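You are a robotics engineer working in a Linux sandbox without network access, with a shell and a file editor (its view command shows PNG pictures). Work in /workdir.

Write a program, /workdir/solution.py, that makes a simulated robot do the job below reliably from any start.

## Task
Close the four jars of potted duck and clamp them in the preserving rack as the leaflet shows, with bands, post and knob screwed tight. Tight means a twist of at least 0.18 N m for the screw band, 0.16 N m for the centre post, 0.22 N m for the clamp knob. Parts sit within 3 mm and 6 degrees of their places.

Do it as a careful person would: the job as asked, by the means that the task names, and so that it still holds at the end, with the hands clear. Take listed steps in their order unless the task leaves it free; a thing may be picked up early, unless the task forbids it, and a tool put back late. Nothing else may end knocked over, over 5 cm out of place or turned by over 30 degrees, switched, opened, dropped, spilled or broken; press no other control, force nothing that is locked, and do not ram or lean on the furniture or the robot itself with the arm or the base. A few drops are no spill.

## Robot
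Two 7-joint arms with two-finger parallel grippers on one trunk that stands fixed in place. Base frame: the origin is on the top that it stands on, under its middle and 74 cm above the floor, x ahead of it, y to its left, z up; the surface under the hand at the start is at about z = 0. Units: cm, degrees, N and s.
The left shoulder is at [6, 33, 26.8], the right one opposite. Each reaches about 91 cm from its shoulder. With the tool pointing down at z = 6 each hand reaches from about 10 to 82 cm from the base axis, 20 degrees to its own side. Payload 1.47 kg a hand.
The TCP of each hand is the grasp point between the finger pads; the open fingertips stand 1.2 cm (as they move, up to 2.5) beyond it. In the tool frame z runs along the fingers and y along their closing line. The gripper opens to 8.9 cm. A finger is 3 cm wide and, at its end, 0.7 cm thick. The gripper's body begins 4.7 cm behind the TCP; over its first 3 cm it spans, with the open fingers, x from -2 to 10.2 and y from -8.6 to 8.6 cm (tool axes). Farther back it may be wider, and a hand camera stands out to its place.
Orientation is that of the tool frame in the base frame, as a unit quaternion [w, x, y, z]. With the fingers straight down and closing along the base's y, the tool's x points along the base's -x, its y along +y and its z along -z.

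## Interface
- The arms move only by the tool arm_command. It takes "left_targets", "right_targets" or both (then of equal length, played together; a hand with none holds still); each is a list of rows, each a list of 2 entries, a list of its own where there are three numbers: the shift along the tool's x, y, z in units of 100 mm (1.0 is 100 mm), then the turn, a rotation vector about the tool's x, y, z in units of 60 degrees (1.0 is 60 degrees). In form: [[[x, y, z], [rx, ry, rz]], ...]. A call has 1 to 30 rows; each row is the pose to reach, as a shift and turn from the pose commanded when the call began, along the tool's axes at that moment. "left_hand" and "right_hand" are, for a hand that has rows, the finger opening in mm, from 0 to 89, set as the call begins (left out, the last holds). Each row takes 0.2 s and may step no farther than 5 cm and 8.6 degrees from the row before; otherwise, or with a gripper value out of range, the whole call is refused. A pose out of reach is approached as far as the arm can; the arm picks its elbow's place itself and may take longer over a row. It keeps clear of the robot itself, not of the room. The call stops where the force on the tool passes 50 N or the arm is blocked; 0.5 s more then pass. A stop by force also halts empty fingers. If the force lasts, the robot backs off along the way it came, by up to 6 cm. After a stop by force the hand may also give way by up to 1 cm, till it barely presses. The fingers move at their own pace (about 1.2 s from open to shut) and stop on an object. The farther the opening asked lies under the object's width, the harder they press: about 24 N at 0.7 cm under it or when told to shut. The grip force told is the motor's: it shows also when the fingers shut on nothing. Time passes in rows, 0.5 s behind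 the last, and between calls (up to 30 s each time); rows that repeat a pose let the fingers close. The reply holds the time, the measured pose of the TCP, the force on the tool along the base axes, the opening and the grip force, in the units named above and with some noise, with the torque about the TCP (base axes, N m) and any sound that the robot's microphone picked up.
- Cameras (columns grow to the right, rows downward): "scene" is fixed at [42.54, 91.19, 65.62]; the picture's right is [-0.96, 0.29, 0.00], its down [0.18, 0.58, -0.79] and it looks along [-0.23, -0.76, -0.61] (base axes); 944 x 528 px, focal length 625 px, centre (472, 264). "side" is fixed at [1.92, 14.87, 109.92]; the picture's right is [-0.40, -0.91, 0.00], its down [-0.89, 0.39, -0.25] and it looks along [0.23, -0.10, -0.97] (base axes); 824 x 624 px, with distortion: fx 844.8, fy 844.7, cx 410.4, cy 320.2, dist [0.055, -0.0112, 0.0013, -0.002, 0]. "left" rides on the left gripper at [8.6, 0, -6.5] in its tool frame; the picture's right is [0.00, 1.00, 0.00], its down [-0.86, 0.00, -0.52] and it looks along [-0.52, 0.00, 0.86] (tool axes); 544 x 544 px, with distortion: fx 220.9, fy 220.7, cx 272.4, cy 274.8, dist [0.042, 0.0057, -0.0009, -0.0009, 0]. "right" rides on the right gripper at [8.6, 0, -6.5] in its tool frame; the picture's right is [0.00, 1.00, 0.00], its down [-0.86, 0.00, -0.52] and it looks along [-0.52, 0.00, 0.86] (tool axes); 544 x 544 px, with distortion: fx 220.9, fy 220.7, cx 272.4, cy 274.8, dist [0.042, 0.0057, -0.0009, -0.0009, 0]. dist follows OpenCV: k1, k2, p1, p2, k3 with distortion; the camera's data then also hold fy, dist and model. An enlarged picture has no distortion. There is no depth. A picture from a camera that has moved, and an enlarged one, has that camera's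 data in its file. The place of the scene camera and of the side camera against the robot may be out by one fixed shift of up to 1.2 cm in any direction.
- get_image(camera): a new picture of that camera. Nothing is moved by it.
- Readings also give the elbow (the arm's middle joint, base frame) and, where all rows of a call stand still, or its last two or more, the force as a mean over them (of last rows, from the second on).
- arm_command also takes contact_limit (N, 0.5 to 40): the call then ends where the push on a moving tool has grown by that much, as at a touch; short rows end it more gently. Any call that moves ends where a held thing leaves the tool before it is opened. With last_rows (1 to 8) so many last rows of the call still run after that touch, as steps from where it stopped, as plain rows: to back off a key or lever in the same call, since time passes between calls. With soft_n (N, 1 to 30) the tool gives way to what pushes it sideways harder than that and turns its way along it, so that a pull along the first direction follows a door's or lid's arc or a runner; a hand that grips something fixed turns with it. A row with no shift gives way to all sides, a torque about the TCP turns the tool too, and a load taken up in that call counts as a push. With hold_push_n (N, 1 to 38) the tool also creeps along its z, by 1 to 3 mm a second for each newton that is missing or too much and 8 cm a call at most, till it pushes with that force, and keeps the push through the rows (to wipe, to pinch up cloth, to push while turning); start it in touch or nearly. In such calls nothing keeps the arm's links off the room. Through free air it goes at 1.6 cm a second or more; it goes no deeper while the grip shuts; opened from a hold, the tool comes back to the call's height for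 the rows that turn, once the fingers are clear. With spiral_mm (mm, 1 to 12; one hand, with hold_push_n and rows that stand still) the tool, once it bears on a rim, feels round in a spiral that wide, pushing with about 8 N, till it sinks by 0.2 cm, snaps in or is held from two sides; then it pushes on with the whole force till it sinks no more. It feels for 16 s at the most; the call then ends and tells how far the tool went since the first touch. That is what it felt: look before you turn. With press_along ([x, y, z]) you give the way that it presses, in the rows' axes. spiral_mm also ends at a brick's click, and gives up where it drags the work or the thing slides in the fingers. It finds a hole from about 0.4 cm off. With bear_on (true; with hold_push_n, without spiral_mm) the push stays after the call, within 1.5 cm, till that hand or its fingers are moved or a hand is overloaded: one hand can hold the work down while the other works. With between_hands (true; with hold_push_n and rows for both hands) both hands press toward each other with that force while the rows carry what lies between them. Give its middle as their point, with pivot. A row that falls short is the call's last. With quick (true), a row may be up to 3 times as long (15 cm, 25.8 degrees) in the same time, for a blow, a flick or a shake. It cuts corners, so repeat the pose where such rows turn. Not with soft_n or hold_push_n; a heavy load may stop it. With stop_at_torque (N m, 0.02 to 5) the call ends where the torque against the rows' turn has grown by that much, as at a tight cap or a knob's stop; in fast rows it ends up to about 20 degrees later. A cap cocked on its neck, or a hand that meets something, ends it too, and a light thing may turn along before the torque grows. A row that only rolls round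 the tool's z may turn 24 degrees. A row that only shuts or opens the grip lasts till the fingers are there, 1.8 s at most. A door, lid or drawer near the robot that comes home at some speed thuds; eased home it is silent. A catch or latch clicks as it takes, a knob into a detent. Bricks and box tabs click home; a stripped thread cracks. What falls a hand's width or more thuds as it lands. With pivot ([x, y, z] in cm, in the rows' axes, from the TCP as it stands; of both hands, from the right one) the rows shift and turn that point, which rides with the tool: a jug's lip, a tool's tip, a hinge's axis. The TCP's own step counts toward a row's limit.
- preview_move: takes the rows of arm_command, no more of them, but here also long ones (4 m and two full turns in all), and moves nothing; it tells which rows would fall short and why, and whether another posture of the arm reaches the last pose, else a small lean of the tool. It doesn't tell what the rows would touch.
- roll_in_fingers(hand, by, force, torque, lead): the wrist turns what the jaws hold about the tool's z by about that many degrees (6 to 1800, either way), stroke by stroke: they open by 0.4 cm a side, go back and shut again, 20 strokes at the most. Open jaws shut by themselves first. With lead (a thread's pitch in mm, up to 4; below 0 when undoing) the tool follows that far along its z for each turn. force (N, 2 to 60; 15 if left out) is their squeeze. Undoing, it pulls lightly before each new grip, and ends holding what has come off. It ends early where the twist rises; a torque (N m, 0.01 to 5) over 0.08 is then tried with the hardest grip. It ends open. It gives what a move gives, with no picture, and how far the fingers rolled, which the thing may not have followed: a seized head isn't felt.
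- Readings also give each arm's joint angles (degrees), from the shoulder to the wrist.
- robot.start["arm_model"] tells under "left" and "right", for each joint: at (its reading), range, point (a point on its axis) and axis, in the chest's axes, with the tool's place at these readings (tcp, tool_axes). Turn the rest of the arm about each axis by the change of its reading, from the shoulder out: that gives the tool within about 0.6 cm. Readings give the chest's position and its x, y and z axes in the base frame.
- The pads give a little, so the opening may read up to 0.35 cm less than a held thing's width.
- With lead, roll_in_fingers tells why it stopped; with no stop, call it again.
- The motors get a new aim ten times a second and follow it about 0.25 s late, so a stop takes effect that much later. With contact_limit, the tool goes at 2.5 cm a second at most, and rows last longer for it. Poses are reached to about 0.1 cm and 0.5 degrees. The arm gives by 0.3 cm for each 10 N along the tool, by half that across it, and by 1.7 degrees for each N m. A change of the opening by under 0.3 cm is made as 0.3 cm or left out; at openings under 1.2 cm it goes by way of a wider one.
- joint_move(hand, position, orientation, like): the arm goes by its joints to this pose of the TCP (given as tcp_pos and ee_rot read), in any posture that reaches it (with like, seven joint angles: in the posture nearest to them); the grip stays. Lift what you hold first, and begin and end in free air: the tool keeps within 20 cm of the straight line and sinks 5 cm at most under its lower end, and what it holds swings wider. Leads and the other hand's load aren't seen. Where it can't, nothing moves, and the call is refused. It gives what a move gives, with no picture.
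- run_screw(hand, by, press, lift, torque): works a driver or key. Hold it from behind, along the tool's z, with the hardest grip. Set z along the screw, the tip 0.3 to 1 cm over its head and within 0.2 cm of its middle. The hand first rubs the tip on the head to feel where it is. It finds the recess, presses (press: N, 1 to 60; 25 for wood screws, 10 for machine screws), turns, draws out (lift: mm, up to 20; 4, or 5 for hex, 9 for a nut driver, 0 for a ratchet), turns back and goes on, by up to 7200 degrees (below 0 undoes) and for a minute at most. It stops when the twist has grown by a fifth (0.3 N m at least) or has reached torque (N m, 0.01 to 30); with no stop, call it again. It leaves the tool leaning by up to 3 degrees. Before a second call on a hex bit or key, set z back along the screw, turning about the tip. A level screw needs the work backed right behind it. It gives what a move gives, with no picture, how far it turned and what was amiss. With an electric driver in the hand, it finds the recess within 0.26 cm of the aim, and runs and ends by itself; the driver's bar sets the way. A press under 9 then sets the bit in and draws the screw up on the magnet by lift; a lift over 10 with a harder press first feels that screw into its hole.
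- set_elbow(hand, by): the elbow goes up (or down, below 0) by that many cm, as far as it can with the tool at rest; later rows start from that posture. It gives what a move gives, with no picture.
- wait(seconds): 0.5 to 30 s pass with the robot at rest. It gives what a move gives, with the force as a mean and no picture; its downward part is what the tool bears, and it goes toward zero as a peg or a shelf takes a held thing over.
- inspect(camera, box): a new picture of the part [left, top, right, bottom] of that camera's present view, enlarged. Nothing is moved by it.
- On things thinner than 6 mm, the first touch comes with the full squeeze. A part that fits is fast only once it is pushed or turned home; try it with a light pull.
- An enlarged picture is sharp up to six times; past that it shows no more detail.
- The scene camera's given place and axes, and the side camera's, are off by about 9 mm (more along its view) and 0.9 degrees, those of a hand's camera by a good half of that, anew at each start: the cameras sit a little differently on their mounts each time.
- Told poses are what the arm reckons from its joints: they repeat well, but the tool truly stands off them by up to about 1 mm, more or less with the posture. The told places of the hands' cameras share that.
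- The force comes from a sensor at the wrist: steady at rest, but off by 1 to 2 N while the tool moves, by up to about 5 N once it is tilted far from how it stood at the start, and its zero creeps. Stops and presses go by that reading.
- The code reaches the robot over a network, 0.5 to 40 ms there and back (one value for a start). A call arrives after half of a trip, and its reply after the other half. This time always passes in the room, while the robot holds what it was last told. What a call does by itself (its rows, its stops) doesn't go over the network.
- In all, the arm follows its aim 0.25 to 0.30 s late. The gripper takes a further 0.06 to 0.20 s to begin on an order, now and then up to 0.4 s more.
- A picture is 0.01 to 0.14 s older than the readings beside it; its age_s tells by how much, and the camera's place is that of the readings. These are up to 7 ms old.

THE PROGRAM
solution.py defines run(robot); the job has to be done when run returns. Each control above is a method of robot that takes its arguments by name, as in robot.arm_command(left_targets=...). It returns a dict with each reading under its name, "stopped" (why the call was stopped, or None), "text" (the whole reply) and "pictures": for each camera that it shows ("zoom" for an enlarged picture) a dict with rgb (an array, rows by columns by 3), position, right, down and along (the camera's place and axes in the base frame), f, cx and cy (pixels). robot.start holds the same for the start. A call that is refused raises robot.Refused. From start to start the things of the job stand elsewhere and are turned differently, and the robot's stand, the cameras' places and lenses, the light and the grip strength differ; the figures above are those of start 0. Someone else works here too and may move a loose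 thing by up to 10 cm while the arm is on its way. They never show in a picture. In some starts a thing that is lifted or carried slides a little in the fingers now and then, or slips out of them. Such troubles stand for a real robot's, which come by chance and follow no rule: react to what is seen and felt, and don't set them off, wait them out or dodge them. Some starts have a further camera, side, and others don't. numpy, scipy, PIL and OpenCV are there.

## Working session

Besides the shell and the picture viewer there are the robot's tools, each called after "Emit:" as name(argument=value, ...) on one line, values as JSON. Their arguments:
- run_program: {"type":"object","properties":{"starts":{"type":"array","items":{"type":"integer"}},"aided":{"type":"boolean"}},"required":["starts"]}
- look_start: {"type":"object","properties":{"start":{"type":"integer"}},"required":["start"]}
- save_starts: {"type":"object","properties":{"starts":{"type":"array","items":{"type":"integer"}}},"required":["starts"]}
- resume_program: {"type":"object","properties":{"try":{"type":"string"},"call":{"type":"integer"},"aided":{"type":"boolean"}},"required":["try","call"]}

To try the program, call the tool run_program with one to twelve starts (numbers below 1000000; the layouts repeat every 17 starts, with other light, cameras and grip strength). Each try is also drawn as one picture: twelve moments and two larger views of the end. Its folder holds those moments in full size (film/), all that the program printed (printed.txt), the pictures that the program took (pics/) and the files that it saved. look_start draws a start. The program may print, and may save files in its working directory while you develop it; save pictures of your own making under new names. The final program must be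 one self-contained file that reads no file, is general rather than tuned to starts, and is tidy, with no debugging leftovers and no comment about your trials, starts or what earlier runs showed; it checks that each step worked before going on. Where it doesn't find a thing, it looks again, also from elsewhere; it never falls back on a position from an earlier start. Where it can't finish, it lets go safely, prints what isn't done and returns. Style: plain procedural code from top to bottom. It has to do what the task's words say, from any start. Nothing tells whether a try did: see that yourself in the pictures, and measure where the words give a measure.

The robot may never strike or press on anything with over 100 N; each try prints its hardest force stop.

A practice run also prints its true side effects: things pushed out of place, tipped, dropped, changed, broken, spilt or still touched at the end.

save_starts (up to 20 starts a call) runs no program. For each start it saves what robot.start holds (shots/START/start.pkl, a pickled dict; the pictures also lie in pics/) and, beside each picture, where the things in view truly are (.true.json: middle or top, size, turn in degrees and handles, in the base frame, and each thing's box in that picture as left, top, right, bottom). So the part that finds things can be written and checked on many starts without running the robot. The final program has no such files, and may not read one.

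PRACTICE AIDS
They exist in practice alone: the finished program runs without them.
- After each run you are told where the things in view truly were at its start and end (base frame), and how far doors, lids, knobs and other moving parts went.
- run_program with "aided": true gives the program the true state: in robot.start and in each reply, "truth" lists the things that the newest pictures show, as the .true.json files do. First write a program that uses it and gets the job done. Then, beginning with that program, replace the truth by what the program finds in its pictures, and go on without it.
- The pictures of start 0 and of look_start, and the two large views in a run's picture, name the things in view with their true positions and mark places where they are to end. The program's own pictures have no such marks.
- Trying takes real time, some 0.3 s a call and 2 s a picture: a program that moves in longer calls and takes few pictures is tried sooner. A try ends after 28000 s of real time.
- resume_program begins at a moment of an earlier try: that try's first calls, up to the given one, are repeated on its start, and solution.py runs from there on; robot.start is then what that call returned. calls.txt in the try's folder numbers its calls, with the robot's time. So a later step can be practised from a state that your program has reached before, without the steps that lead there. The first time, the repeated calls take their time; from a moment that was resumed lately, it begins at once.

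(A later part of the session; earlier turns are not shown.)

```bash
cd /workdir && sed -n '/>> install cross/,$p' runs/017_start0/printed.txt | grep -v "^---" | grep -v "   thing" | cut -c1-215 | sed 's/ q \[[^]]*\]//'
```

```text
[1386] >> install cross
[1386] >> pick_up left cross [38.81 -6.01  0.9 ] lean 0.1 pitch 0
[1389] joint r  [34.1, -33.88, 32.0] gap 7.2 F [-0.1, -0.4, -1.8] Tz 0.0   
[1392] joint r  [28.05, -73.93, 35.95] gap 7.2 F [0.1, -0.2, -0.1] Tz 0.01   
[1394] joint l  [33.48, 33.91, 31.96] gap 6.28 F [-0.4, 0.9, 0.0] Tz -0.02   
[1397] joint l  [38.86, -5.94, 21.99] gap 6.28 F [0.0, 1.1, -0.3] Tz -0.01   
[1398] arm_c l {'left_hand': 50.0} [38.86, -5.93, 21.98] gap 4.99 F [0.2, 1.1, -0.3] Tz -0.01   
[1398]   fit#250 cross [38.84 -5.99  0.92] lean 0.1 score 0.92 delta [ 0.03  0.02  0.01  0.   -0.    0.11]
[1406] arm_c l {'contact_limit': 6} [38.77, -6.06, 6.72] gap 4.99 F [-0.1, 1.1, 0.3] Tz -0.01   
[1406]   fit#251 cross [38.85 -5.97  0.95] lean 0.6 score 0.69 delta [ 0.01  0.02  0.04  0.11 -0.5   0.2 ]
[1406]   fit#252 cross [38.85 -5.97  0.96] lean 0.5 score 0.68 delta [ 0.01  0.02  0.04 -0.07 -0.49  0.17]
[1408] arm_c l {'contact_limit': 6} [38.81, -5.94, 6.73] gap 4.99 F [-0.3, 1.0, 0.3] Tz -0.02   
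[1410] arm_c l {'contact_limit': 5} [38.81, -5.97, 3.99] gap 4.99 F [-0.2, 1.2, 0.2] Tz -0.02   
[1412] arm_c l {'left_hand': 26.0} [38.8, -5.96, 3.97] gap 3.4 F [-0.2, 0.9, 0.3] Tz -0.02   
[1413] arm_c l  [38.83, -5.99, 6.04] gap 3.4 F [-0.1, 1.2, -2.1] Tz -0.01   
[1415] arm_c l  [38.64, -6.01, 21.93] gap 3.4 F [0.1, 0.9, -1.6] Tz -0.02   
[1415]   fit#253 cross [38.72 -6.04 18.91] lean 1.2 score 0.64 delta [0.03 0.04 0.13 0.41 0.47 0.46]
[1415] << pick_up True
[1415] >> set_on left
[1416] joint r  [28.05, -73.94, 35.95] gap 7.2 F [0.1, -0.1, -0.1] Tz 0.01   
[1422] joint l  [31.64, 16.84, 21.97] gap 3.4 F [0.0, 0.8, -1.8] Tz -0.01   
[1422]   fit#254 cross [31.73 16.83 18.94] lean 1.5 score 0.63 delta [ 0.01 -0.08 -0.02 -1.01  1.08 -0.83]
[1422]   fit#255 post [31.75 17.01  0.61] lean 0.0 score 0.65 delta [-0.16 -0.01  0.01 -0.    0.   -0.  ]
[1426] arm_c l {'contact_limit': 6} [31.6, 16.92, 16.21] gap 3.4 F [-0.3, 0.8, -1.6] Tz -0.02   
[1426]   fit#256 cross [31.69 16.98 13.12] lean 0.9 score 0.62 delta [-0.01 -0.01 -0.06 -0.07 -0.78 -0.42]
[1426] >> lower_onto left goal [31.75 17.01  8.75]
[1427] arm_c l {'contact_limit': 5} [31.69, 17.02, 15.17] gap 3.4 F [-0.6, 1.3, -1.3] Tz -0.02   
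[1428] arm_c l {'contact_limit': 5} [31.7, 17.0, 15.12] gap 3.4 F [-0.3, 1.0, -1.6] Tz -0.01   
[1435] arm_c l {'contact_limit': 4} [31.72, 16.94, 11.9] gap 3.4 F [0.1, 0.8, -1.6] Tz -0.01  STOP stopped in row 30 (left hand): the force on the tool changed by as much as was as
[1435] << lower_onto True
[1436] arm_c l {'left_hand': 46.0} [31.73, 16.94, 11.91] gap 4.56 F [-0.1, 0.7, 0.1] Tz -0.01   
[1437] arm_c l  [31.72, 16.83, 14.47] gap 4.56 F [-0.5, 0.9, 0.1] Tz -0.01   
[1437]   fit#257 cross [31.79 16.9   8.84] lean 0.7 score 0.68 delta [-0.1   0.04  0.1  -0.1  -0.71  0.48]
[1437]   fit#258 cross [31.79 16.9   8.84] lean 0.7 score 0.68 delta [-0.1   0.04  0.1  -0.1  -0.71  0.48]
[1437] << set_on True
[1437] << install 
[1437] >> install knob
[1437] >> pick_up left knob [ 27.39 -29.62  -0.41] lean 5.0 pitch 0
[1440] joint r  [28.05, -73.94, 35.95] gap 7.2 F [0.2, -0.1, -0.2] Tz 0.01   
[1441] arm_c l  [31.71, 16.88, 22.0] gap 4.56 F [0.1, 1.1, 0.2] Tz -0.01   
[1444] joint l  [27.43, -30.14, 22.01] gap 4.56 F [-0.1, 1.3, 0.3] Tz -0.01   
[1445] arm_c l {'left_hand': 54.0} [27.45, -30.14, 22.04] gap 5.35 F [-0.2, 0.9, 0.0] Tz -0.01   
[1445]   fit#259 knob [ 27.46 -29.28   0.18] lean 5.0 score 0.88 delta [ 0.06  0.39  0.56  0.    0.   -0.  ]
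[1453] arm_c l {'contact_limit': 6} [27.54, -29.81, 6.12] gap 5.35 F [-0.2, 0.9, 0.2] Tz -0.01   
[1453]   fit#260 knob [ 27.48 -29.24   0.1 ] lean 4.9 score 0.86 delta [ 0.03  0.04 -0.08 -0.14 -0.29 -0.  ]
[1453]   fit#261 knob [ 27.48 -29.24   0.1 ] lean 4.9 score 0.87 delta [ 0.    0.22 -0.06  4.88  0.26 -0.  ]
[1454] arm_c l {'contact_limit': 6} [27.55, -29.83, 6.18] gap 5.35 F [-0.3, 1.2, -0.2] Tz -0.01   
[1456] arm_c l {'contact_limit': 5} [27.47, -29.4, 3.25] gap 5.35 F [0.0, 1.1, 0.2] Tz -0.02   
[1458] arm_c l {'left_hand': 30.0} [27.47, -29.4, 3.25] gap 3.79 F [0.1, 1.2, 0.1] Tz -0.02   
[1460] arm_c l  [27.48, -29.44, 5.16] gap 3.79 F [-0.2, 1.0, -0.7] Tz -0.02   
[1461] arm_c l  [27.46, -29.49, 22.07] gap 3.79 F [-0.4, 1.2, -0.1] Tz -0.02   
[1461]   fit#262 knob [ 27.5  -29.33  18.91] lean 5.4 score 0.78 delta [-0.12 -0.05  0.05  0.21 -0.28  0.  ]
[1461] << pick_up True
[1461] >> set_on left
[1463] joint r  [28.05, -73.94, 35.95] gap 7.2 F [0.2, 0.0, -0.1] Tz 0.01   
[1467] joint l  [31.83, 16.86, 22.04] gap 3.79 F [-0.2, 1.0, 0.1] Tz -0.01   
[1467]   fit#263 knob [31.88 16.88 18.83] lean 0.2 score 0.75 delta [ 0.12  0.11 -0.05  0.01 -0.1   0.  ]
[1467]   fit#264 cross [31.79 16.86  8.74] lean 0.0 score 0.73 delta [-0.14  0.07 -0.01 -0.   -0.    0.44]
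[1470] arm_c l {'contact_limit': 6} [31.77, 16.89, 16.28] gap 3.79 F [-0.2, 1.0, 0.2] Tz -0.01   
[1470]   fit#265 knob [31.83 16.92 13.12] lean 0.2 score 0.81 delta [-0.    0.01  0.05 -0.04 -0.12 -0.  ]
[1470] >> lower_onto left goal [31.79 16.86 10.54]
[1472] arm_c l {'contact_limit': 5} [31.75, 16.81, 15.26] gap 3.79 F [-0.2, 1.1, -0.4] Tz -0.01   
[1473] arm_c l {'contact_limit': 5} [31.74, 16.83, 15.25] gap 3.79 F [-0.2, 1.0, -0.1] Tz -0.01   
[1475] arm_c l {'contact_limit': 4} [31.72, 16.82, 14.62] gap 3.79 F [-0.1, 1.4, 0.1] Tz 0.0  STOP stopped in row 8 (left hand): the force on the tool changed by as much as was asked;
[1475] << lower_onto True
[1476] arm_c l {'left_hand': 50.0} [31.72, 16.82, 14.62] gap 4.99 F [-0.2, 1.3, 0.1] Tz 0.0   
[1477] arm_c l  [31.71, 16.84, 17.49] gap 4.99 F [-0.2, 0.9, -0.3] Tz -0.02   
[1477]   fit#266 knob [31.72 16.95 11.17] lean 0.0 score 0.86 delta [ 0.05 -0.09 -0.07  0.01  0.04 -0.  ]
[1477]   fit#267 knob [31.72 16.95 11.17] lean 0.0 score 0.86 delta [ 0.05 -0.09 -0.07  0.01  0.04 -0.  ]
[1477] << set_on True
[1477] << install 
[1477] >> screw_home knob
[1479] arm_c l  [31.67, 16.73, 21.96] gap 4.99 F [0.0, 0.9, -0.3] Tz -0.02   
[1483] joint l  [28.0, 74.01, 36.02] gap 4.99 F [0.0, 1.3, -0.3] Tz -0.02   
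[1486] joint r  [29.94, -28.49, 31.97] gap 7.2 F [0.3, -0.2, -0.2] Tz 0.01   
[1488] joint r  [31.8, 16.88, 21.93] gap 7.2 F [0.3, -0.2, 0.0] Tz 0.01   
[1489] arm_c r {'right_hand': 54.0} [31.86, 16.84, 22.04] gap 5.4 F [0.2, -0.2, -0.3] Tz 0.01   
[1489]   fit#268 knob [31.71 16.92 11.21] lean 0.0 score 0.83 delta [ 0.07 -0.07 -0.02  0.    0.    0.  ]
[1492] arm_c r {'contact_limit': 6} [31.67, 16.88, 17.21] gap 5.4 F [0.2, 0.0, 0.5] Tz 0.02   
[1492]   fit#269 knob [31.69 16.89 11.14] lean 0.0 score 0.80 delta [ 0.03  0.02 -0.08 -0.    0.    0.  ]
[1493] arm_c r {'contact_limit': 6} [31.7, 16.95, 17.18] gap 5.4 F [0.2, 0.0, 0.1] Tz 0.01   
[1495] arm_c r {'contact_limit': 5} [31.64, 16.8, 14.29] gap 5.4 F [0.2, -0.1, 0.1] Tz 0.01   
[1562] roll_ r {'by': 1800, 'force': 15, 'torque': 0.29700000000000004, 'lead': 1} [31.76, 16.93, 14.11] gap 5.71 F [0.0, -0.2, 0.0] Tz 0.01   fingers rolled: 1070.0 | strokes: 7
[1627] roll_ r {'by': 1800, 'force': 15, 'torque': 0.29700000000000004, 'lead': 1} [31.72, 17.0, 13.89] gap 5.69 F [0.0, -0.1, -0.1] Tz 0.01   fingers rolled: 900.0 | strokes: 6
[1666] roll_ r {'by': 1800, 'force': 15, 'torque': 0.29700000000000004, 'lead': 1} [31.79, 16.95, 13.88] gap 5.64 F [-0.1, -0.2, 0.0] Tz 0.0  STOP it turns too hard, or the strokes sl
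[1667] arm_c r {'right_hand': 50.0} [31.79, 16.95, 13.87] gap 4.96 F [-0.1, -0.2, 0.0] Tz 0.0   
[1668] arm_c r  [31.83, 16.96, 16.66] gap 4.96 F [0.1, -0.3, -0.2] Tz 0.0   
[1668]   fit#270 knob [31.67 16.92 10.54] lean 0.1 score 0.89 delta [ 0.01 -0.03  0.1   0.05  0.06  0.  ]
[1668]   fit#271 knob [31.67 16.92 10.54] lean 0.1 score 0.89 delta [ 0.01 -0.03  0.1   0.04  0.06  0.  ]
[1668] << screw_home 
[1669] joint l  [28.01, 74.0, 36.03] gap 4.99 F [-0.2, 0.9, 0.0] Tz -0.01   
[1670] arm_c r  [31.81, 16.95, 21.98] gap 4.96 F [-0.1, -0.1, 0.0] Tz 0.01   
[1672] joint r  [29.92, -28.62, 31.94] gap 4.96 F [0.0, -0.1, -0.1] Tz 0.01   
[1675] joint r  [28.04, -73.92, 36.0] gap 4.96 F [0.0, 0.1, 0.0] Tz 0.01   
```

View /workdir/runs/017_start0/film.png

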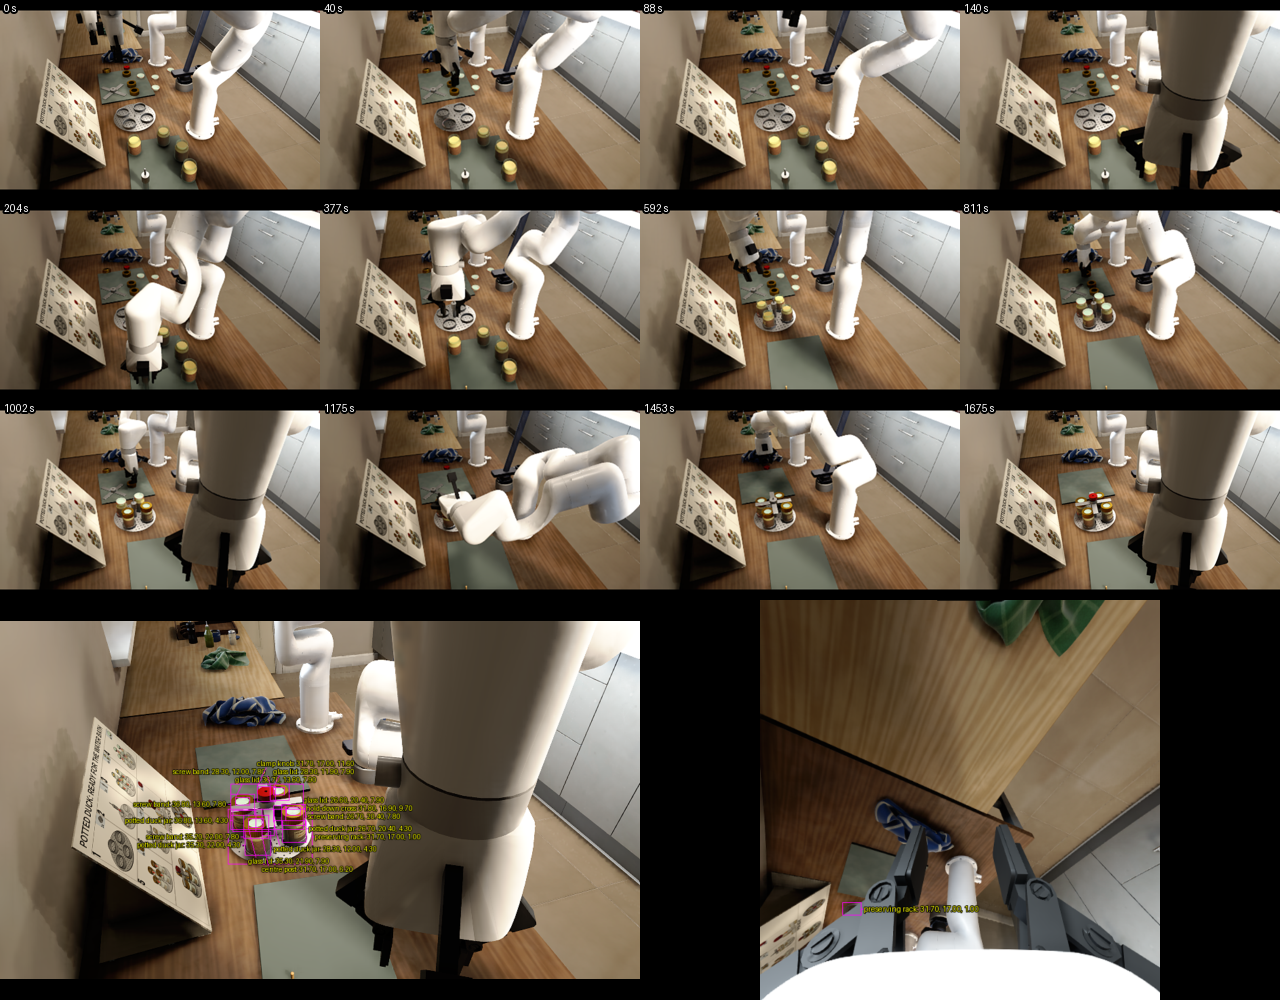

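```bash
cd /workdir && ls && wc -l dev/main.py dev/trace.py && sed -n 1,420p dev/main.py
```

```text
build.sh
dev
montage.py
pics
runs
shots
solution.py
start0
v
 1075 dev/main.py
   60 dev/trace.py
 1135 total
"""Closes four jars of potted duck and clamps them in the preserving rack.

Lengths are in cm and angles in degrees. A pose is a 4 x 4 matrix; a part's own frame has its
origin in the middle of its underside and z along its axis.
"""
import cv2
import numpy as np
from numpy.linalg import inv, norm
from scipy.optimize import least_squares
from scipy.spatial.transform import Rotation

X, Y, Z = 0, 1, 2
OTHER = {"left": "right", "right": "left"}
SIDE = {"left": 1, "right": -1}

# The arms.
SHOULDER = {"left": np.array([6.0, 33.0, 26.8]), "right": np.array([6.0, -33.0, 26.8])}
JOINT_SIGN = {"left": np.array([-1, 1, -1, 1, -1, 1, -1]), "right": np.ones(7)}
JOINT_LOW = np.array([-171, -80, -171, 30, -171, -90, -170])
JOINT_HIGH = np.array([171, 114, 171, 177, 171, 174, 170])
UPPER_ARM = np.array([5.25, 0, 29.3])
FOREARM = np.array([-7.75, 0, 34.25])
WRIST = np.array([-7.6, 0, 24.7])
FLANGE = np.diag([-1.0, -1.0, 1.0])
HOVER = 22
BLOCKED = 100

# The rack.
PLATE = 0.66
RINGS = [(4.3, 4.3), (-4.3, 4.3), (-4.3, -4.3), (4.3, -4.3)]
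HOLES = [(1.4 * i, 1.4 * j) for i in range(-6, 7) for j in range(-6, 7) if 1.2 < np.hypot(i, j) < 6.4]
CROSS_ARM = np.array([(0.3, 1.8), (4.88, 6.37), (6.37, 4.88), (1.8, 0.3)])
CROSS_EDGES = [[(*start * flip, 0.33), (*end * flip, 0.33)] for start, end in zip(CROSS_ARM, CROSS_ARM[1:])
               for flip in ((1, 1), (1, -1), (-1, 1), (-1, -1))]

# How things look. circles: (x, y, radius, height); walls: (radius, low, high) of cylinders whose
# sides show; opaque: (x, y, inner radius, outer radius, low, high) of tubes that hide edges;
# face: (radius, height) of a ring on the top face, where the colour is taken.
LOOKS = {
    "rack": dict(
        circles=[(0, 0, 9.75, PLATE)] + [(x, y, r, 2.06) for x, y in RINGS for r in (2.86, 2.98)]
        + [(x, y, 0.17, PLATE) for x, y in HOLES],
        opaque=[(x, y, 2.69, 2.98, PLATE, 2) for x, y in RINGS], face=(9.3, PLATE)),
    "leaflet": dict(
        lines=[[(0, -21.4, 0.2), (0, 21.4, 0.2)]] + [[(0, y, 0.2), (6, y, 9)] for y in (-21.4, 0, 21.4)],
        face=(0, 0)),
    "cross": dict(
        circles=[(0, 0, 0.33, 1.8), (0, 0, 1.68, 1.75)], lines=CROSS_EDGES,
        opaque=[(0, 0, -1, 1.68, 0, 1.75)], face=(1.0, 1.8)),
    "knob": dict(
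        circles=[(0, 0, 0.32, 2.1), (0, 0, 1.85, 2.1), (0, 0, 1.87, 0.7)],
        opaque=[(0, 0, -1, 1.85, 0.7, 2.1)], face=(1.1, 2.1)),
    "band": dict(
        circles=[(0, 0, 1.576, 2.1), (0, 0, 2.548, 2.04), (0, 0, 2.55, 0.08)], walls=[(2.545, 0, 2)],
        opaque=[(0, 0, 1.58, 2.5, 1.8, 2.04), (0, 0, 2.25, 2.54, 0, 2)], face=(2.05, 2.1)),
    "jar": dict(
        circles=[(0, 0, 1.92, 6.2), (0, 0, 1.94, 7.2), (0, 0, 2.245, 7.2), (0, 0, 2.245, 5.8),
                 (0, 0, 2.45, 4.92), (0, 0, 2.6, 0.15)], walls=[(2.59, 0.3, 5.2)],
        opaque=[(0, 0, -1, 2.44, 0, 4.92), (0, 0, -1, 2.24, 4.92, 5.8), (0, 0, -1, 1.92, 5.8, 6.2)],
        face=(1.2, 6.2)),
    "lid": dict(
        circles=[(0, 0, 2.217, 1.25), (0, 0, 2.235, 0.8), (0, 0, 1.868, 0.8), (0, 0, 1.75, 0),
                 (0, 0, 2.25, 0.64)],
        opaque=[(0, 0, 1.8, 2.25, 0, 0.78)], face=(1.0, 1.3)),
    "post": dict(
        circles=[(0, 0, 1.21, 8), (0, 0, 0.2, 11), (0, 0, 0.29, 8), (0, 0, 1.245, 5.1), (0, 0, 0.91, 1.45),
                 (0, 0, 0.9, 0)], walls=[(0.9, 0, 5.1), (1.245, 5.1, 8), (0.29, 8, 11)],
        opaque=[(0, 0, -1, 0.9, 0, 5.1), (0, 0, -1, 1.22, 5.1, 8), (0, 0, -1, 0.29, 8, 10.9)], face=(0.8, 8)),
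}

# How parts are handled. body: (radius, low, high) of the cylinders that they fill; width and at: the width
# and the height at which they are gripped; bite: how far the fingertips reach past that; slant: the steepest
# grip; entry and rest: how far over its final place a part first meets its seat, and how far over it it
# rests before it is screwed; tight: the twist asked for (N m); sure: the score that a picture has to give.
PARTS = {
    "rack": dict(count=1, body=[(9.8, 0, 0.7), (9.1, 0, 2.1)], sure=0.45),
    "post": dict(count=1, body=[(1.25, 0, 8), (0.3, 8, 11)], width=2.5, at=6.4, bite=1.2, slant=60,
                 entry=1.45, rest=0.4, tight=0.16, sure=0.55),
    "jar": dict(count=4, body=[(2.6, 0, 7.2)], width=5.2, at=4.4, bite=1, slant=60, entry=1.45, rest=0, sure=0.5),
    "lid": dict(count=4, body=[(2.25, 0, 1.3)], width=4.5, at=1, bite=0.25, slant=30, entry=0.65, rest=0, sure=0.55),
    "band": dict(count=4, body=[(2.55, 0, 2.1)], width=5.1, at=1.3, bite=0.6, slant=30,
                 entry=1.85, rest=0.55, tight=0.18, sure=0.65),
    "cross": dict(count=1, body=[(8, 0, 0.5), (1.7, 0, 1.8)], width=3.4, at=1.2, bite=0.5, slant=20,
                  entry=2.9, rest=0, sure=0.6),
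    "knob": dict(count=1, body=[(1.9, 0, 2.1)], width=3.8, at=1.4, bite=0.6, slant=30,
                 entry=1.1, rest=0.7, tight=0.22, sure=0.6),
    "leaflet": dict(count=1, body=[], sure=0.55),
}
PITCHES = (0, 10, -10, 20, -20, 30, -30, 45, -45, 60, -60)
DIRECTIONS = 12

rig = {}
things = []


# ---------------------------------------------------------------- poses

def spin(axis, degrees):
    """Rotation matrices about a coordinate axis."""
    angle = np.radians(degrees)
    i, j = (axis + 1) % 3, (axis + 2) % 3
    matrix = np.zeros(np.shape(angle) + (3, 3))
    matrix[..., axis, axis] = 1
    matrix[..., i, i] = matrix[..., j, j] = np.cos(angle)
    matrix[..., j, i] = np.sin(angle)
    matrix[..., i, j] = -np.sin(angle)
    return matrix


def frame(position=(0, 0, 0), rotation=np.eye(3)):
    position = np.asarray(position, float)
    pose = np.zeros(np.broadcast_shapes(position.shape[:-1], rotation.shape[:-2]) + (4, 4))
    pose[..., :3, :3], pose[..., :3, 3], pose[..., 3, 3] = rotation, position, 1
    return pose


def up(distance):
    return frame([0, 0, distance])


def turned(degrees, axis=Z):
    return frame(rotation=spin(axis, degrees))


def pointing(position, yaw, pitch=0):
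    """A tool pose with the fingers down, the camera toward yaw and the fingers swung that way by pitch."""
    return frame(position, spin(Z, yaw) @ spin(X, 180) @ spin(Y, pitch))


def nudge(steps):
    """Poses from shifts and rotation vectors."""
    steps = np.asarray(steps, float)
    return frame(steps[..., :3], Rotation.from_rotvec(steps[..., 3:], degrees=True).as_matrix())


def carry(pose, points):
    return points @ np.swapaxes(pose[..., :3, :3], -1, -2) + pose[..., None, :3, 3]


def lean(pose):
    """The angle between a pose's z and the vertical."""
    return np.degrees(np.arccos(np.clip(pose[..., Z, Z], -1, 1)))


def bearing(origin, target):
    return np.degrees(np.arctan2(target[Y] - origin[Y], target[X] - origin[X]))


def upright(pose):
    return frame(pose[:3, 3], spin(Z, bearing((0, 0), pose[:3, X])))


def top(thing):
    return carry(thing["pose"], np.array([[0, 0, LOOKS[thing["kind"]]["face"][1]]]))[0]


# ---------------------------------------------------------------- the arms' geometry

def forward(hand, joints):
    """The tool's pose and the balls (x, y, z, radius) that fill the arm, from its joint angles."""
    joints = np.asarray(joints) * JOINT_SIGN[hand]
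    links = [spin(Z, joints[..., 0])]
    for k in range(1, 7):
        links.append(links[-1] @ spin(Y if k % 2 else Z, joints[..., k]))
    elbow = SHOULDER[hand] + links[2] @ UPPER_ARM
    wrist = elbow + links[3] @ FOREARM
    centres = [elbow, SHOULDER[hand] + links[2] @ [0, 0, 21], wrist, wrist + links[5] @ [-7.6, 0, 3]]
    centres += [elbow + links[3] @ [-7.75, 0, length] for length in (5, 12, 19, 26)]
    centres = np.stack(centres, -2)
    radii = np.broadcast_to([7, 6, 6, 4.8, 5, 5, 5, 5.5], centres.shape[:-1])
    return frame(wrist + links[5] @ WRIST, links[6] @ FLANGE), np.concatenate([centres, radii[..., None]], -1)


def postures(hand, pose):
    """All the joint angles, in steps of the last joint, that bring the tool to a pose."""
    q7 = np.tile(np.arange(-170, 170, 1.5), 4)
    wrist_branch, shoulder_branch = np.repeat([[1, 1, -1, -1], [1, -1, 1, -1]], len(q7) // 4, axis=1)
    link6 = pose[:3, :3] @ FLANGE @ spin(Z, -q7)
    span = pose[:3, 3] - link6 @ WRIST - SHOULDER[hand]
    upper, fore = norm(UPPER_ARM), norm(FOREARM)
    straight = np.arccos(UPPER_ARM @ FOREARM / (upper * fore))
    with np.errstate(invalid="ignore"):
        q4 = np.degrees(straight + np.arccos(((span ** 2).sum(1) - upper ** 2 - fore ** 2) / (2 * upper * fore)))
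        span4 = spin(Y, -q4) @ UPPER_ARM + FOREARM
        span6 = np.einsum("nji,nj->ni", link6, span)
        sin5 = -span6[:, Y] / span4[:, X]
        cos5 = wrist_branch * np.sqrt(1 - sin5 ** 2)
    q5 = np.degrees(np.arctan2(sin5, cos5))
    q6 = np.degrees(np.arctan2(span4[:, X] * cos5, span4[:, Z]) - np.arctan2(span6[:, X], span6[:, Z]))
    q6 = (q6 + 180) % 360 - 180
    link3 = link6 @ spin(Y, -q6) @ spin(Z, -q5) @ spin(Y, -q4)
    q2 = shoulder_branch * np.degrees(np.arccos(np.clip(link3[:, Z, Z], -1, 1)))
    q1 = np.degrees(np.arctan2(shoulder_branch * link3[:, Y, Z], shoulder_branch * link3[:, X, Z]))
    q3 = np.degrees(np.arctan2(shoulder_branch * link3[:, Z, Y], -shoulder_branch * link3[:, Z, X]))
    joints = np.stack([q1, q2, q3, q4, q5, q6, q7], 1) * JOINT_SIGN[hand]
    return joints[((joints > JOINT_LOW) & (joints < JOINT_HIGH)).all(1)]


def finger_length(gap):
    """How far the fingertips stand beyond the TCP at an opening."""
    return np.sqrt(5.5 ** 2 - (gap / 2 - 0.9) ** 2) - 3.0


def gripper(gap):
    """The balls that fill the gripper, in the tool's frame."""
    half, tip = gap / 2, finger_length(gap)
    finger = [(x, half + 0.35, tip - 0.4, 0.4) for x in (-1.1, 0, 1.1)]
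    finger += [(x, half + out, tip - back, out) for x in (-0.85, 0.85) for out, back in ((0.55, 1.6), (0.7, 3))]
    finger += [(0, half + 1.4, tip - 4.3, 1.1), (0, half + 2.2, -3.8, 1.2), (0, half + 3, -5.6, 1.4),
               (0, 4.6, -7.5, 1.7), (0, 2.5, -6.6, 2.2), (0, 1.5, -9.5, 3.1), (-3.6, 0.8, -9.2, 1.7)]
    body = [(0, 0, -6.6, 2.2), (0, 0, -13, 3.9), (0, 0, -17, 4.2), (8.6, 0, -6.7, 1.8), (6, 0, -8.5, 1.2)]
    return np.array(finger + [(x, -y, z, r) for x, y, z, r in finger] + body)


def placed(poses, balls):
    """Balls carried to each of the poses."""
    centres = carry(poses, balls[:, :3])
    return np.concatenate([centres, np.broadcast_to(balls[:, 3:], centres.shape[:-1] + (1,))], -1)


# ---------------------------------------------------------------- keeping clear

def obstacles(hand, skip=(), other_joints=None):
    """What an arm must keep clear of, as poses and sizes (half x, half y, radius, low, high, rounding)."""
    blocks = [(frame(), (200, 200, 0, -9, 0, 0)), (frame([78, 0, 0]), (10, 200, 0, 0, 200, 0)),
              (frame(), (0, 0, 2.2, 0, 150, 0)), (frame(), (0, 0, 5, 0, 10, 0)),
              (frame([-2.5, 0, 0]), (10.5, 3, 0, 9.5, 14, 0))]
    for shoulder in SHOULDER.values():
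        base = frame([*shoulder[:2], 0])
        blocks += [(base, (0, 0, 6.4, 0, 2, 0)), (base, (0, 0, 5, 0, 20, 0)), (base, (0, 0, 7.5, 20, 34, 0))]
    for thing in things:
        if thing["kind"] == "leaflet":
            blocks.append((thing["pose"] @ turned(34, Y) @ frame([5, 0, 0]), (5, 21.5, 0, 0, 31, 0)))
        elif not any(thing is skipped for skipped in skip):
            blocks += [(thing["pose"], (0, 0, *body, 0)) for body in PARTS[thing["kind"]]["body"]]
    other_tool, other_arm = forward(OTHER[hand], rig["parked"][OTHER[hand]] if other_joints is None else other_joints)
    other_arm = np.r_[other_arm, [(other_arm[1] + np.r_[SHOULDER[OTHER[hand]], 7]) / 2]] + (0, 0, 0, 1.5)
    for ball in np.r_[other_arm, placed(other_tool, gripper(5.2))]:
        blocks.append((frame(ball[:3]), (0, 0, 0, 0, 0, ball[3])))
    return inv(np.array([pose for pose, _ in blocks])), np.array([size for _, size in blocks], float)


def crowding(balls, around, margin):
    """A cost for each set of balls that grows as they come within the margin of obstacles."""
    frames, sizes = around
    sets = len(balls)
    balls = balls.reshape(-1, 4)
    local, sizes = carry(frames, balls[:, :3]), sizes[:, None]
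    flat = norm(np.maximum(np.abs(local[..., :2]) - sizes[..., :2], 0), axis=-1) - sizes[..., 2]
    tall = np.maximum(sizes[..., 3] - local[..., Z], local[..., Z] - sizes[..., 4])
    room = np.hypot(np.maximum(flat, 0), np.maximum(tall, 0)) - sizes[..., 5] - balls[:, 3]
    room = room.reshape(len(frames), sets, -1).min(2)
    return 4 * (np.clip(1 - room / margin, 0, 2) ** 2).max(0) + (np.clip(1 - room / margin, 0, 2) ** 2).sum(0) \
        + BLOCKED * (room.min(0) < -0.1)


def strain(hand, joints, around):
    """A cost for each posture: low with the elbow up, the joints off their limits and the arm in the clear."""
    poses, balls = forward(hand, joints)
    slack = np.minimum(joints - JOINT_LOW, JOINT_HIGH - joints)
    aside = joints[:, 0] * JOINT_SIGN[hand][0] - bearing(SHOULDER[hand], poses[0, :3, 3])
    return (0.015 * (np.abs(joints[:, 2]) + np.abs(joints[:, 4]) + np.abs(aside)) + 3 * (joints[:, 5] < 10)
            + 3 * (np.clip(1 - slack / 18, 0, 1) ** 2).sum(1) + crowding(balls, around, 5))


def hovering(pose):
    raised = pose.copy()
    raised[..., Z, 3] = np.maximum(pose[..., Z, 3], HOVER)
    return raised


def best_way(hand, ways, gap, around, bias=0, roll=0, limit=BLOCKED):
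    """Chooses among ways, each a list of tool poses from a hover inward.

    Returns the cost, the index of the way and the joint angles along it. With roll, the last joint has
    to be able to turn that far clockwise.
    """
    ways = np.asarray(ways)
    costs = bias + crowding(placed(ways, gripper(gap)), around, 2)
    best = (limit, None, None)
    for index in np.argsort(costs):
        if costs[index] >= best[0]:
            break
        inner, outer = postures(hand, ways[index, -1]), postures(hand, ways[index, 0])
        inner = inner[np.abs(inner[:, 6] + JOINT_SIGN[hand][6] * roll) < JOINT_HIGH[6] - 10 * (roll > 0)]
        if len(inner) and len(outer):
            apart = norm(inner[:, None] - outer, axis=2)
            outer = outer[apart.argmin(1)]
            total = costs[index] + strain(hand, inner, around) + 0.5 * strain(hand, outer, around) \
                + BLOCKED * (apart.min(1) > 90)
            k = total.argmin()
            if total[k] < best[0]:
                best = (total[k], index, (outer[k], inner[k]))
    return best


def route(hand, target):
    """The postures to pass on the way to a target posture."""
    start = np.array(rig["now"][hand + "_joint angles"])
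    around = obstacles(hand, other_joints=rig["now"][OTHER[hand] + "_joint angles"])
    balls = gripper(rig["now"][hand + "_finger_gap"])
    if rig["held"][hand]:
        part, grip = rig["held"][hand]
        load = [(0, 0, height, radius) for radius, low, high in PARTS[part["kind"]]["body"] for height in (low, high)]
        balls = np.concatenate([balls, placed(inv(grip), np.array(load))])
    halfway = forward(hand, (start + target) / 2)[0]
    middle = forward(hand, np.array([start, target]))[0][:, :3, 3].mean(0)
    routes = [[start, target]]
    for x, z in ((middle[X], middle[Z] + 3), (middle[X] + 8, middle[Z] + 3), (36, 30), (30, 38)):
        options = postures(hand, frame([x, middle[Y], z], halfway[:3, :3]))
        if len(options):
            routes.append([start, options[norm(options - (start + target) / 2, axis=1).argmin()], target])
    costs = []
    for stops in routes:
        poses, arm = forward(hand, np.linspace(stops[:-1], stops[1:], 13))
        tips = poses[..., :3, 3]
        bulge = norm(tips - np.linspace(tips[0], tips[-1], 13), axis=-1).max()
        costs.append(len(stops) + 20 * (bulge > 17) + crowding(arm[None], around, 4)[0]
                     + crowding(placed(poses, balls)[None], around, 4)[0])
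    return routes[int(np.argmin(costs))][1:]


# ---------------------------------------------------------------- moving

def order(control, **arguments):
    """Calls one of the robot's moving controls and returns why it stopped, if it did."""
    rig["now"] = getattr(rig["robot"], control)(**arguments)
    return rig["now"]["stopped"]


def tool(hand):
    w, x, y, z = rig["now"][hand + "_ee_rot"]
    return frame(rig["now"][hand + "_tcp_pos"], Rotation.from_quat([x, y, z, w]).as_matrix())


def steer(hand, steps, **options):
    """Moves the tool through steps, each a shift and a rotation vector from its present aim."""
    rows = [[(step[:3] / 10).tolist(), (step[3:] / 60).tolist()] for step in np.asarray(steps, float)]
    return order("arm_command", **{hand + "_targets": rows}, **options)


def as_step(pose):
    return np.r_[pose[:3, 3], Rotation.from_matrix(pose[:3, :3]).as_rotvec(degrees=True)]


def glide(hand, goal, pace=3.5, **options):
    """Moves the tool to a pose in a straight line."""
    step = as_step(inv(tool(hand)) @ goal)
    count = int(min(max(norm(step[:3]) / pace, norm(step[3:]) / 7), 29)) + 1
    return steer(hand, np.linspace(0, 1, count + 1)[1:, None] * step, **options)


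def set_gap(hand, gap):
    """Drives the fingers to an opening and returns the one that they reach."""
    steer(hand, np.zeros((1, 6)), **{hand + "_hand": round(10 * gap, 1)})
    return rig["now"][hand + "_finger_gap"]


def rise(hand):
    if tool(hand)[Z, 3] < HOVER - 2:
        glide(hand, hovering(tool(hand)))


def travel(hand, joints):
    """Takes an arm through free air to a posture; tells whether it got there."""
    rise(hand)
    if np.abs(joints - rig["now"][hand + "_joint angles"]).max() < 4:
        return True
    for stop in route(hand, joints):
        pose = forward(hand, stop)[0]
        x, y, z, w = Rotation.from_matrix(pose[:3, :3]).as_quat().tolist()
        try:
            order("joint_move", hand=hand, position=pose[:3, 3].tolist(), orientation=[w, x, y, z], like=stop.tolist())
        except rig["robot"].Refused:
            continue
    return norm(as_step(inv(tool(hand)) @ pose)) < 3


def park(hand):
    return travel(hand, rig["parked"][hand])


def bring(hand, joints):
    """Parks the other arm and takes this one to a posture."""
    park(OTHER[hand])
    return travel(hand, joints)


def rest_posture(hand, pose):
    options = postures(hand, pose)
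    return options[strain(hand, options, (inv(frame())[None], np.zeros((1, 6)))).argmin()]


# ---------------------------------------------------------------- pictures

def camera_pose(shot):
    return frame(shot["position"], np.stack([shot["right"], shot["down"], shot["along"]], 1))


def edge_distances(rgb):
    """For each direction of an edge, how far each pixel is from an edge that runs that way."""
    soft = cv2.GaussianBlur(np.sqrt(rgb.astype(np.float32) + 10), (0, 0), 1.3)
    across, down = cv2.Sobel(soft, -1, 1, 0), cv2.Sobel(soft, -1, 0, 1)
    channel = np.argmax(across ** 2 + down ** 2, 2)[..., None]
    across, down = (200 * np.take_along_axis(slope, channel, 2)[..., 0] for slope in (across, down))
    floor = np.clip(2 * np.median(np.hypot(across, down)), 50, 120)
    edges = cv2.Canny(across.astype(np.int16), down.astype(np.int16), floor, 2 * floor, L2gradient=True) > 0
    direction = np.arctan2(across, -down) / np.pi * DIRECTIONS
    distances = np.zeros((DIRECTIONS,) + edges.shape, np.float16)
    for k in range(DIRECTIONS):
        alike = np.abs((direction - k + DIRECTIONS / 2) % DIRECTIONS - DIRECTIONS / 2) < 1.1
        distances[k] = np.minimum(cv2.distanceTransform((~(edges & alike)).astype(np.uint8), cv2.DIST_L2, 5), 250)
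    return distances


def as_view(hand, shot):
    told = camera_pose(shot)
    return dict(pose=told @ rig["mount"][hand], tool=told @ inv(rig["lens"][hand]), rgb=shot["rgb"], f=shot["f"],
                centre=np.array([shot["cx"], shot["cy"]]), distances=edge_distances(shot["rgb"]))
```

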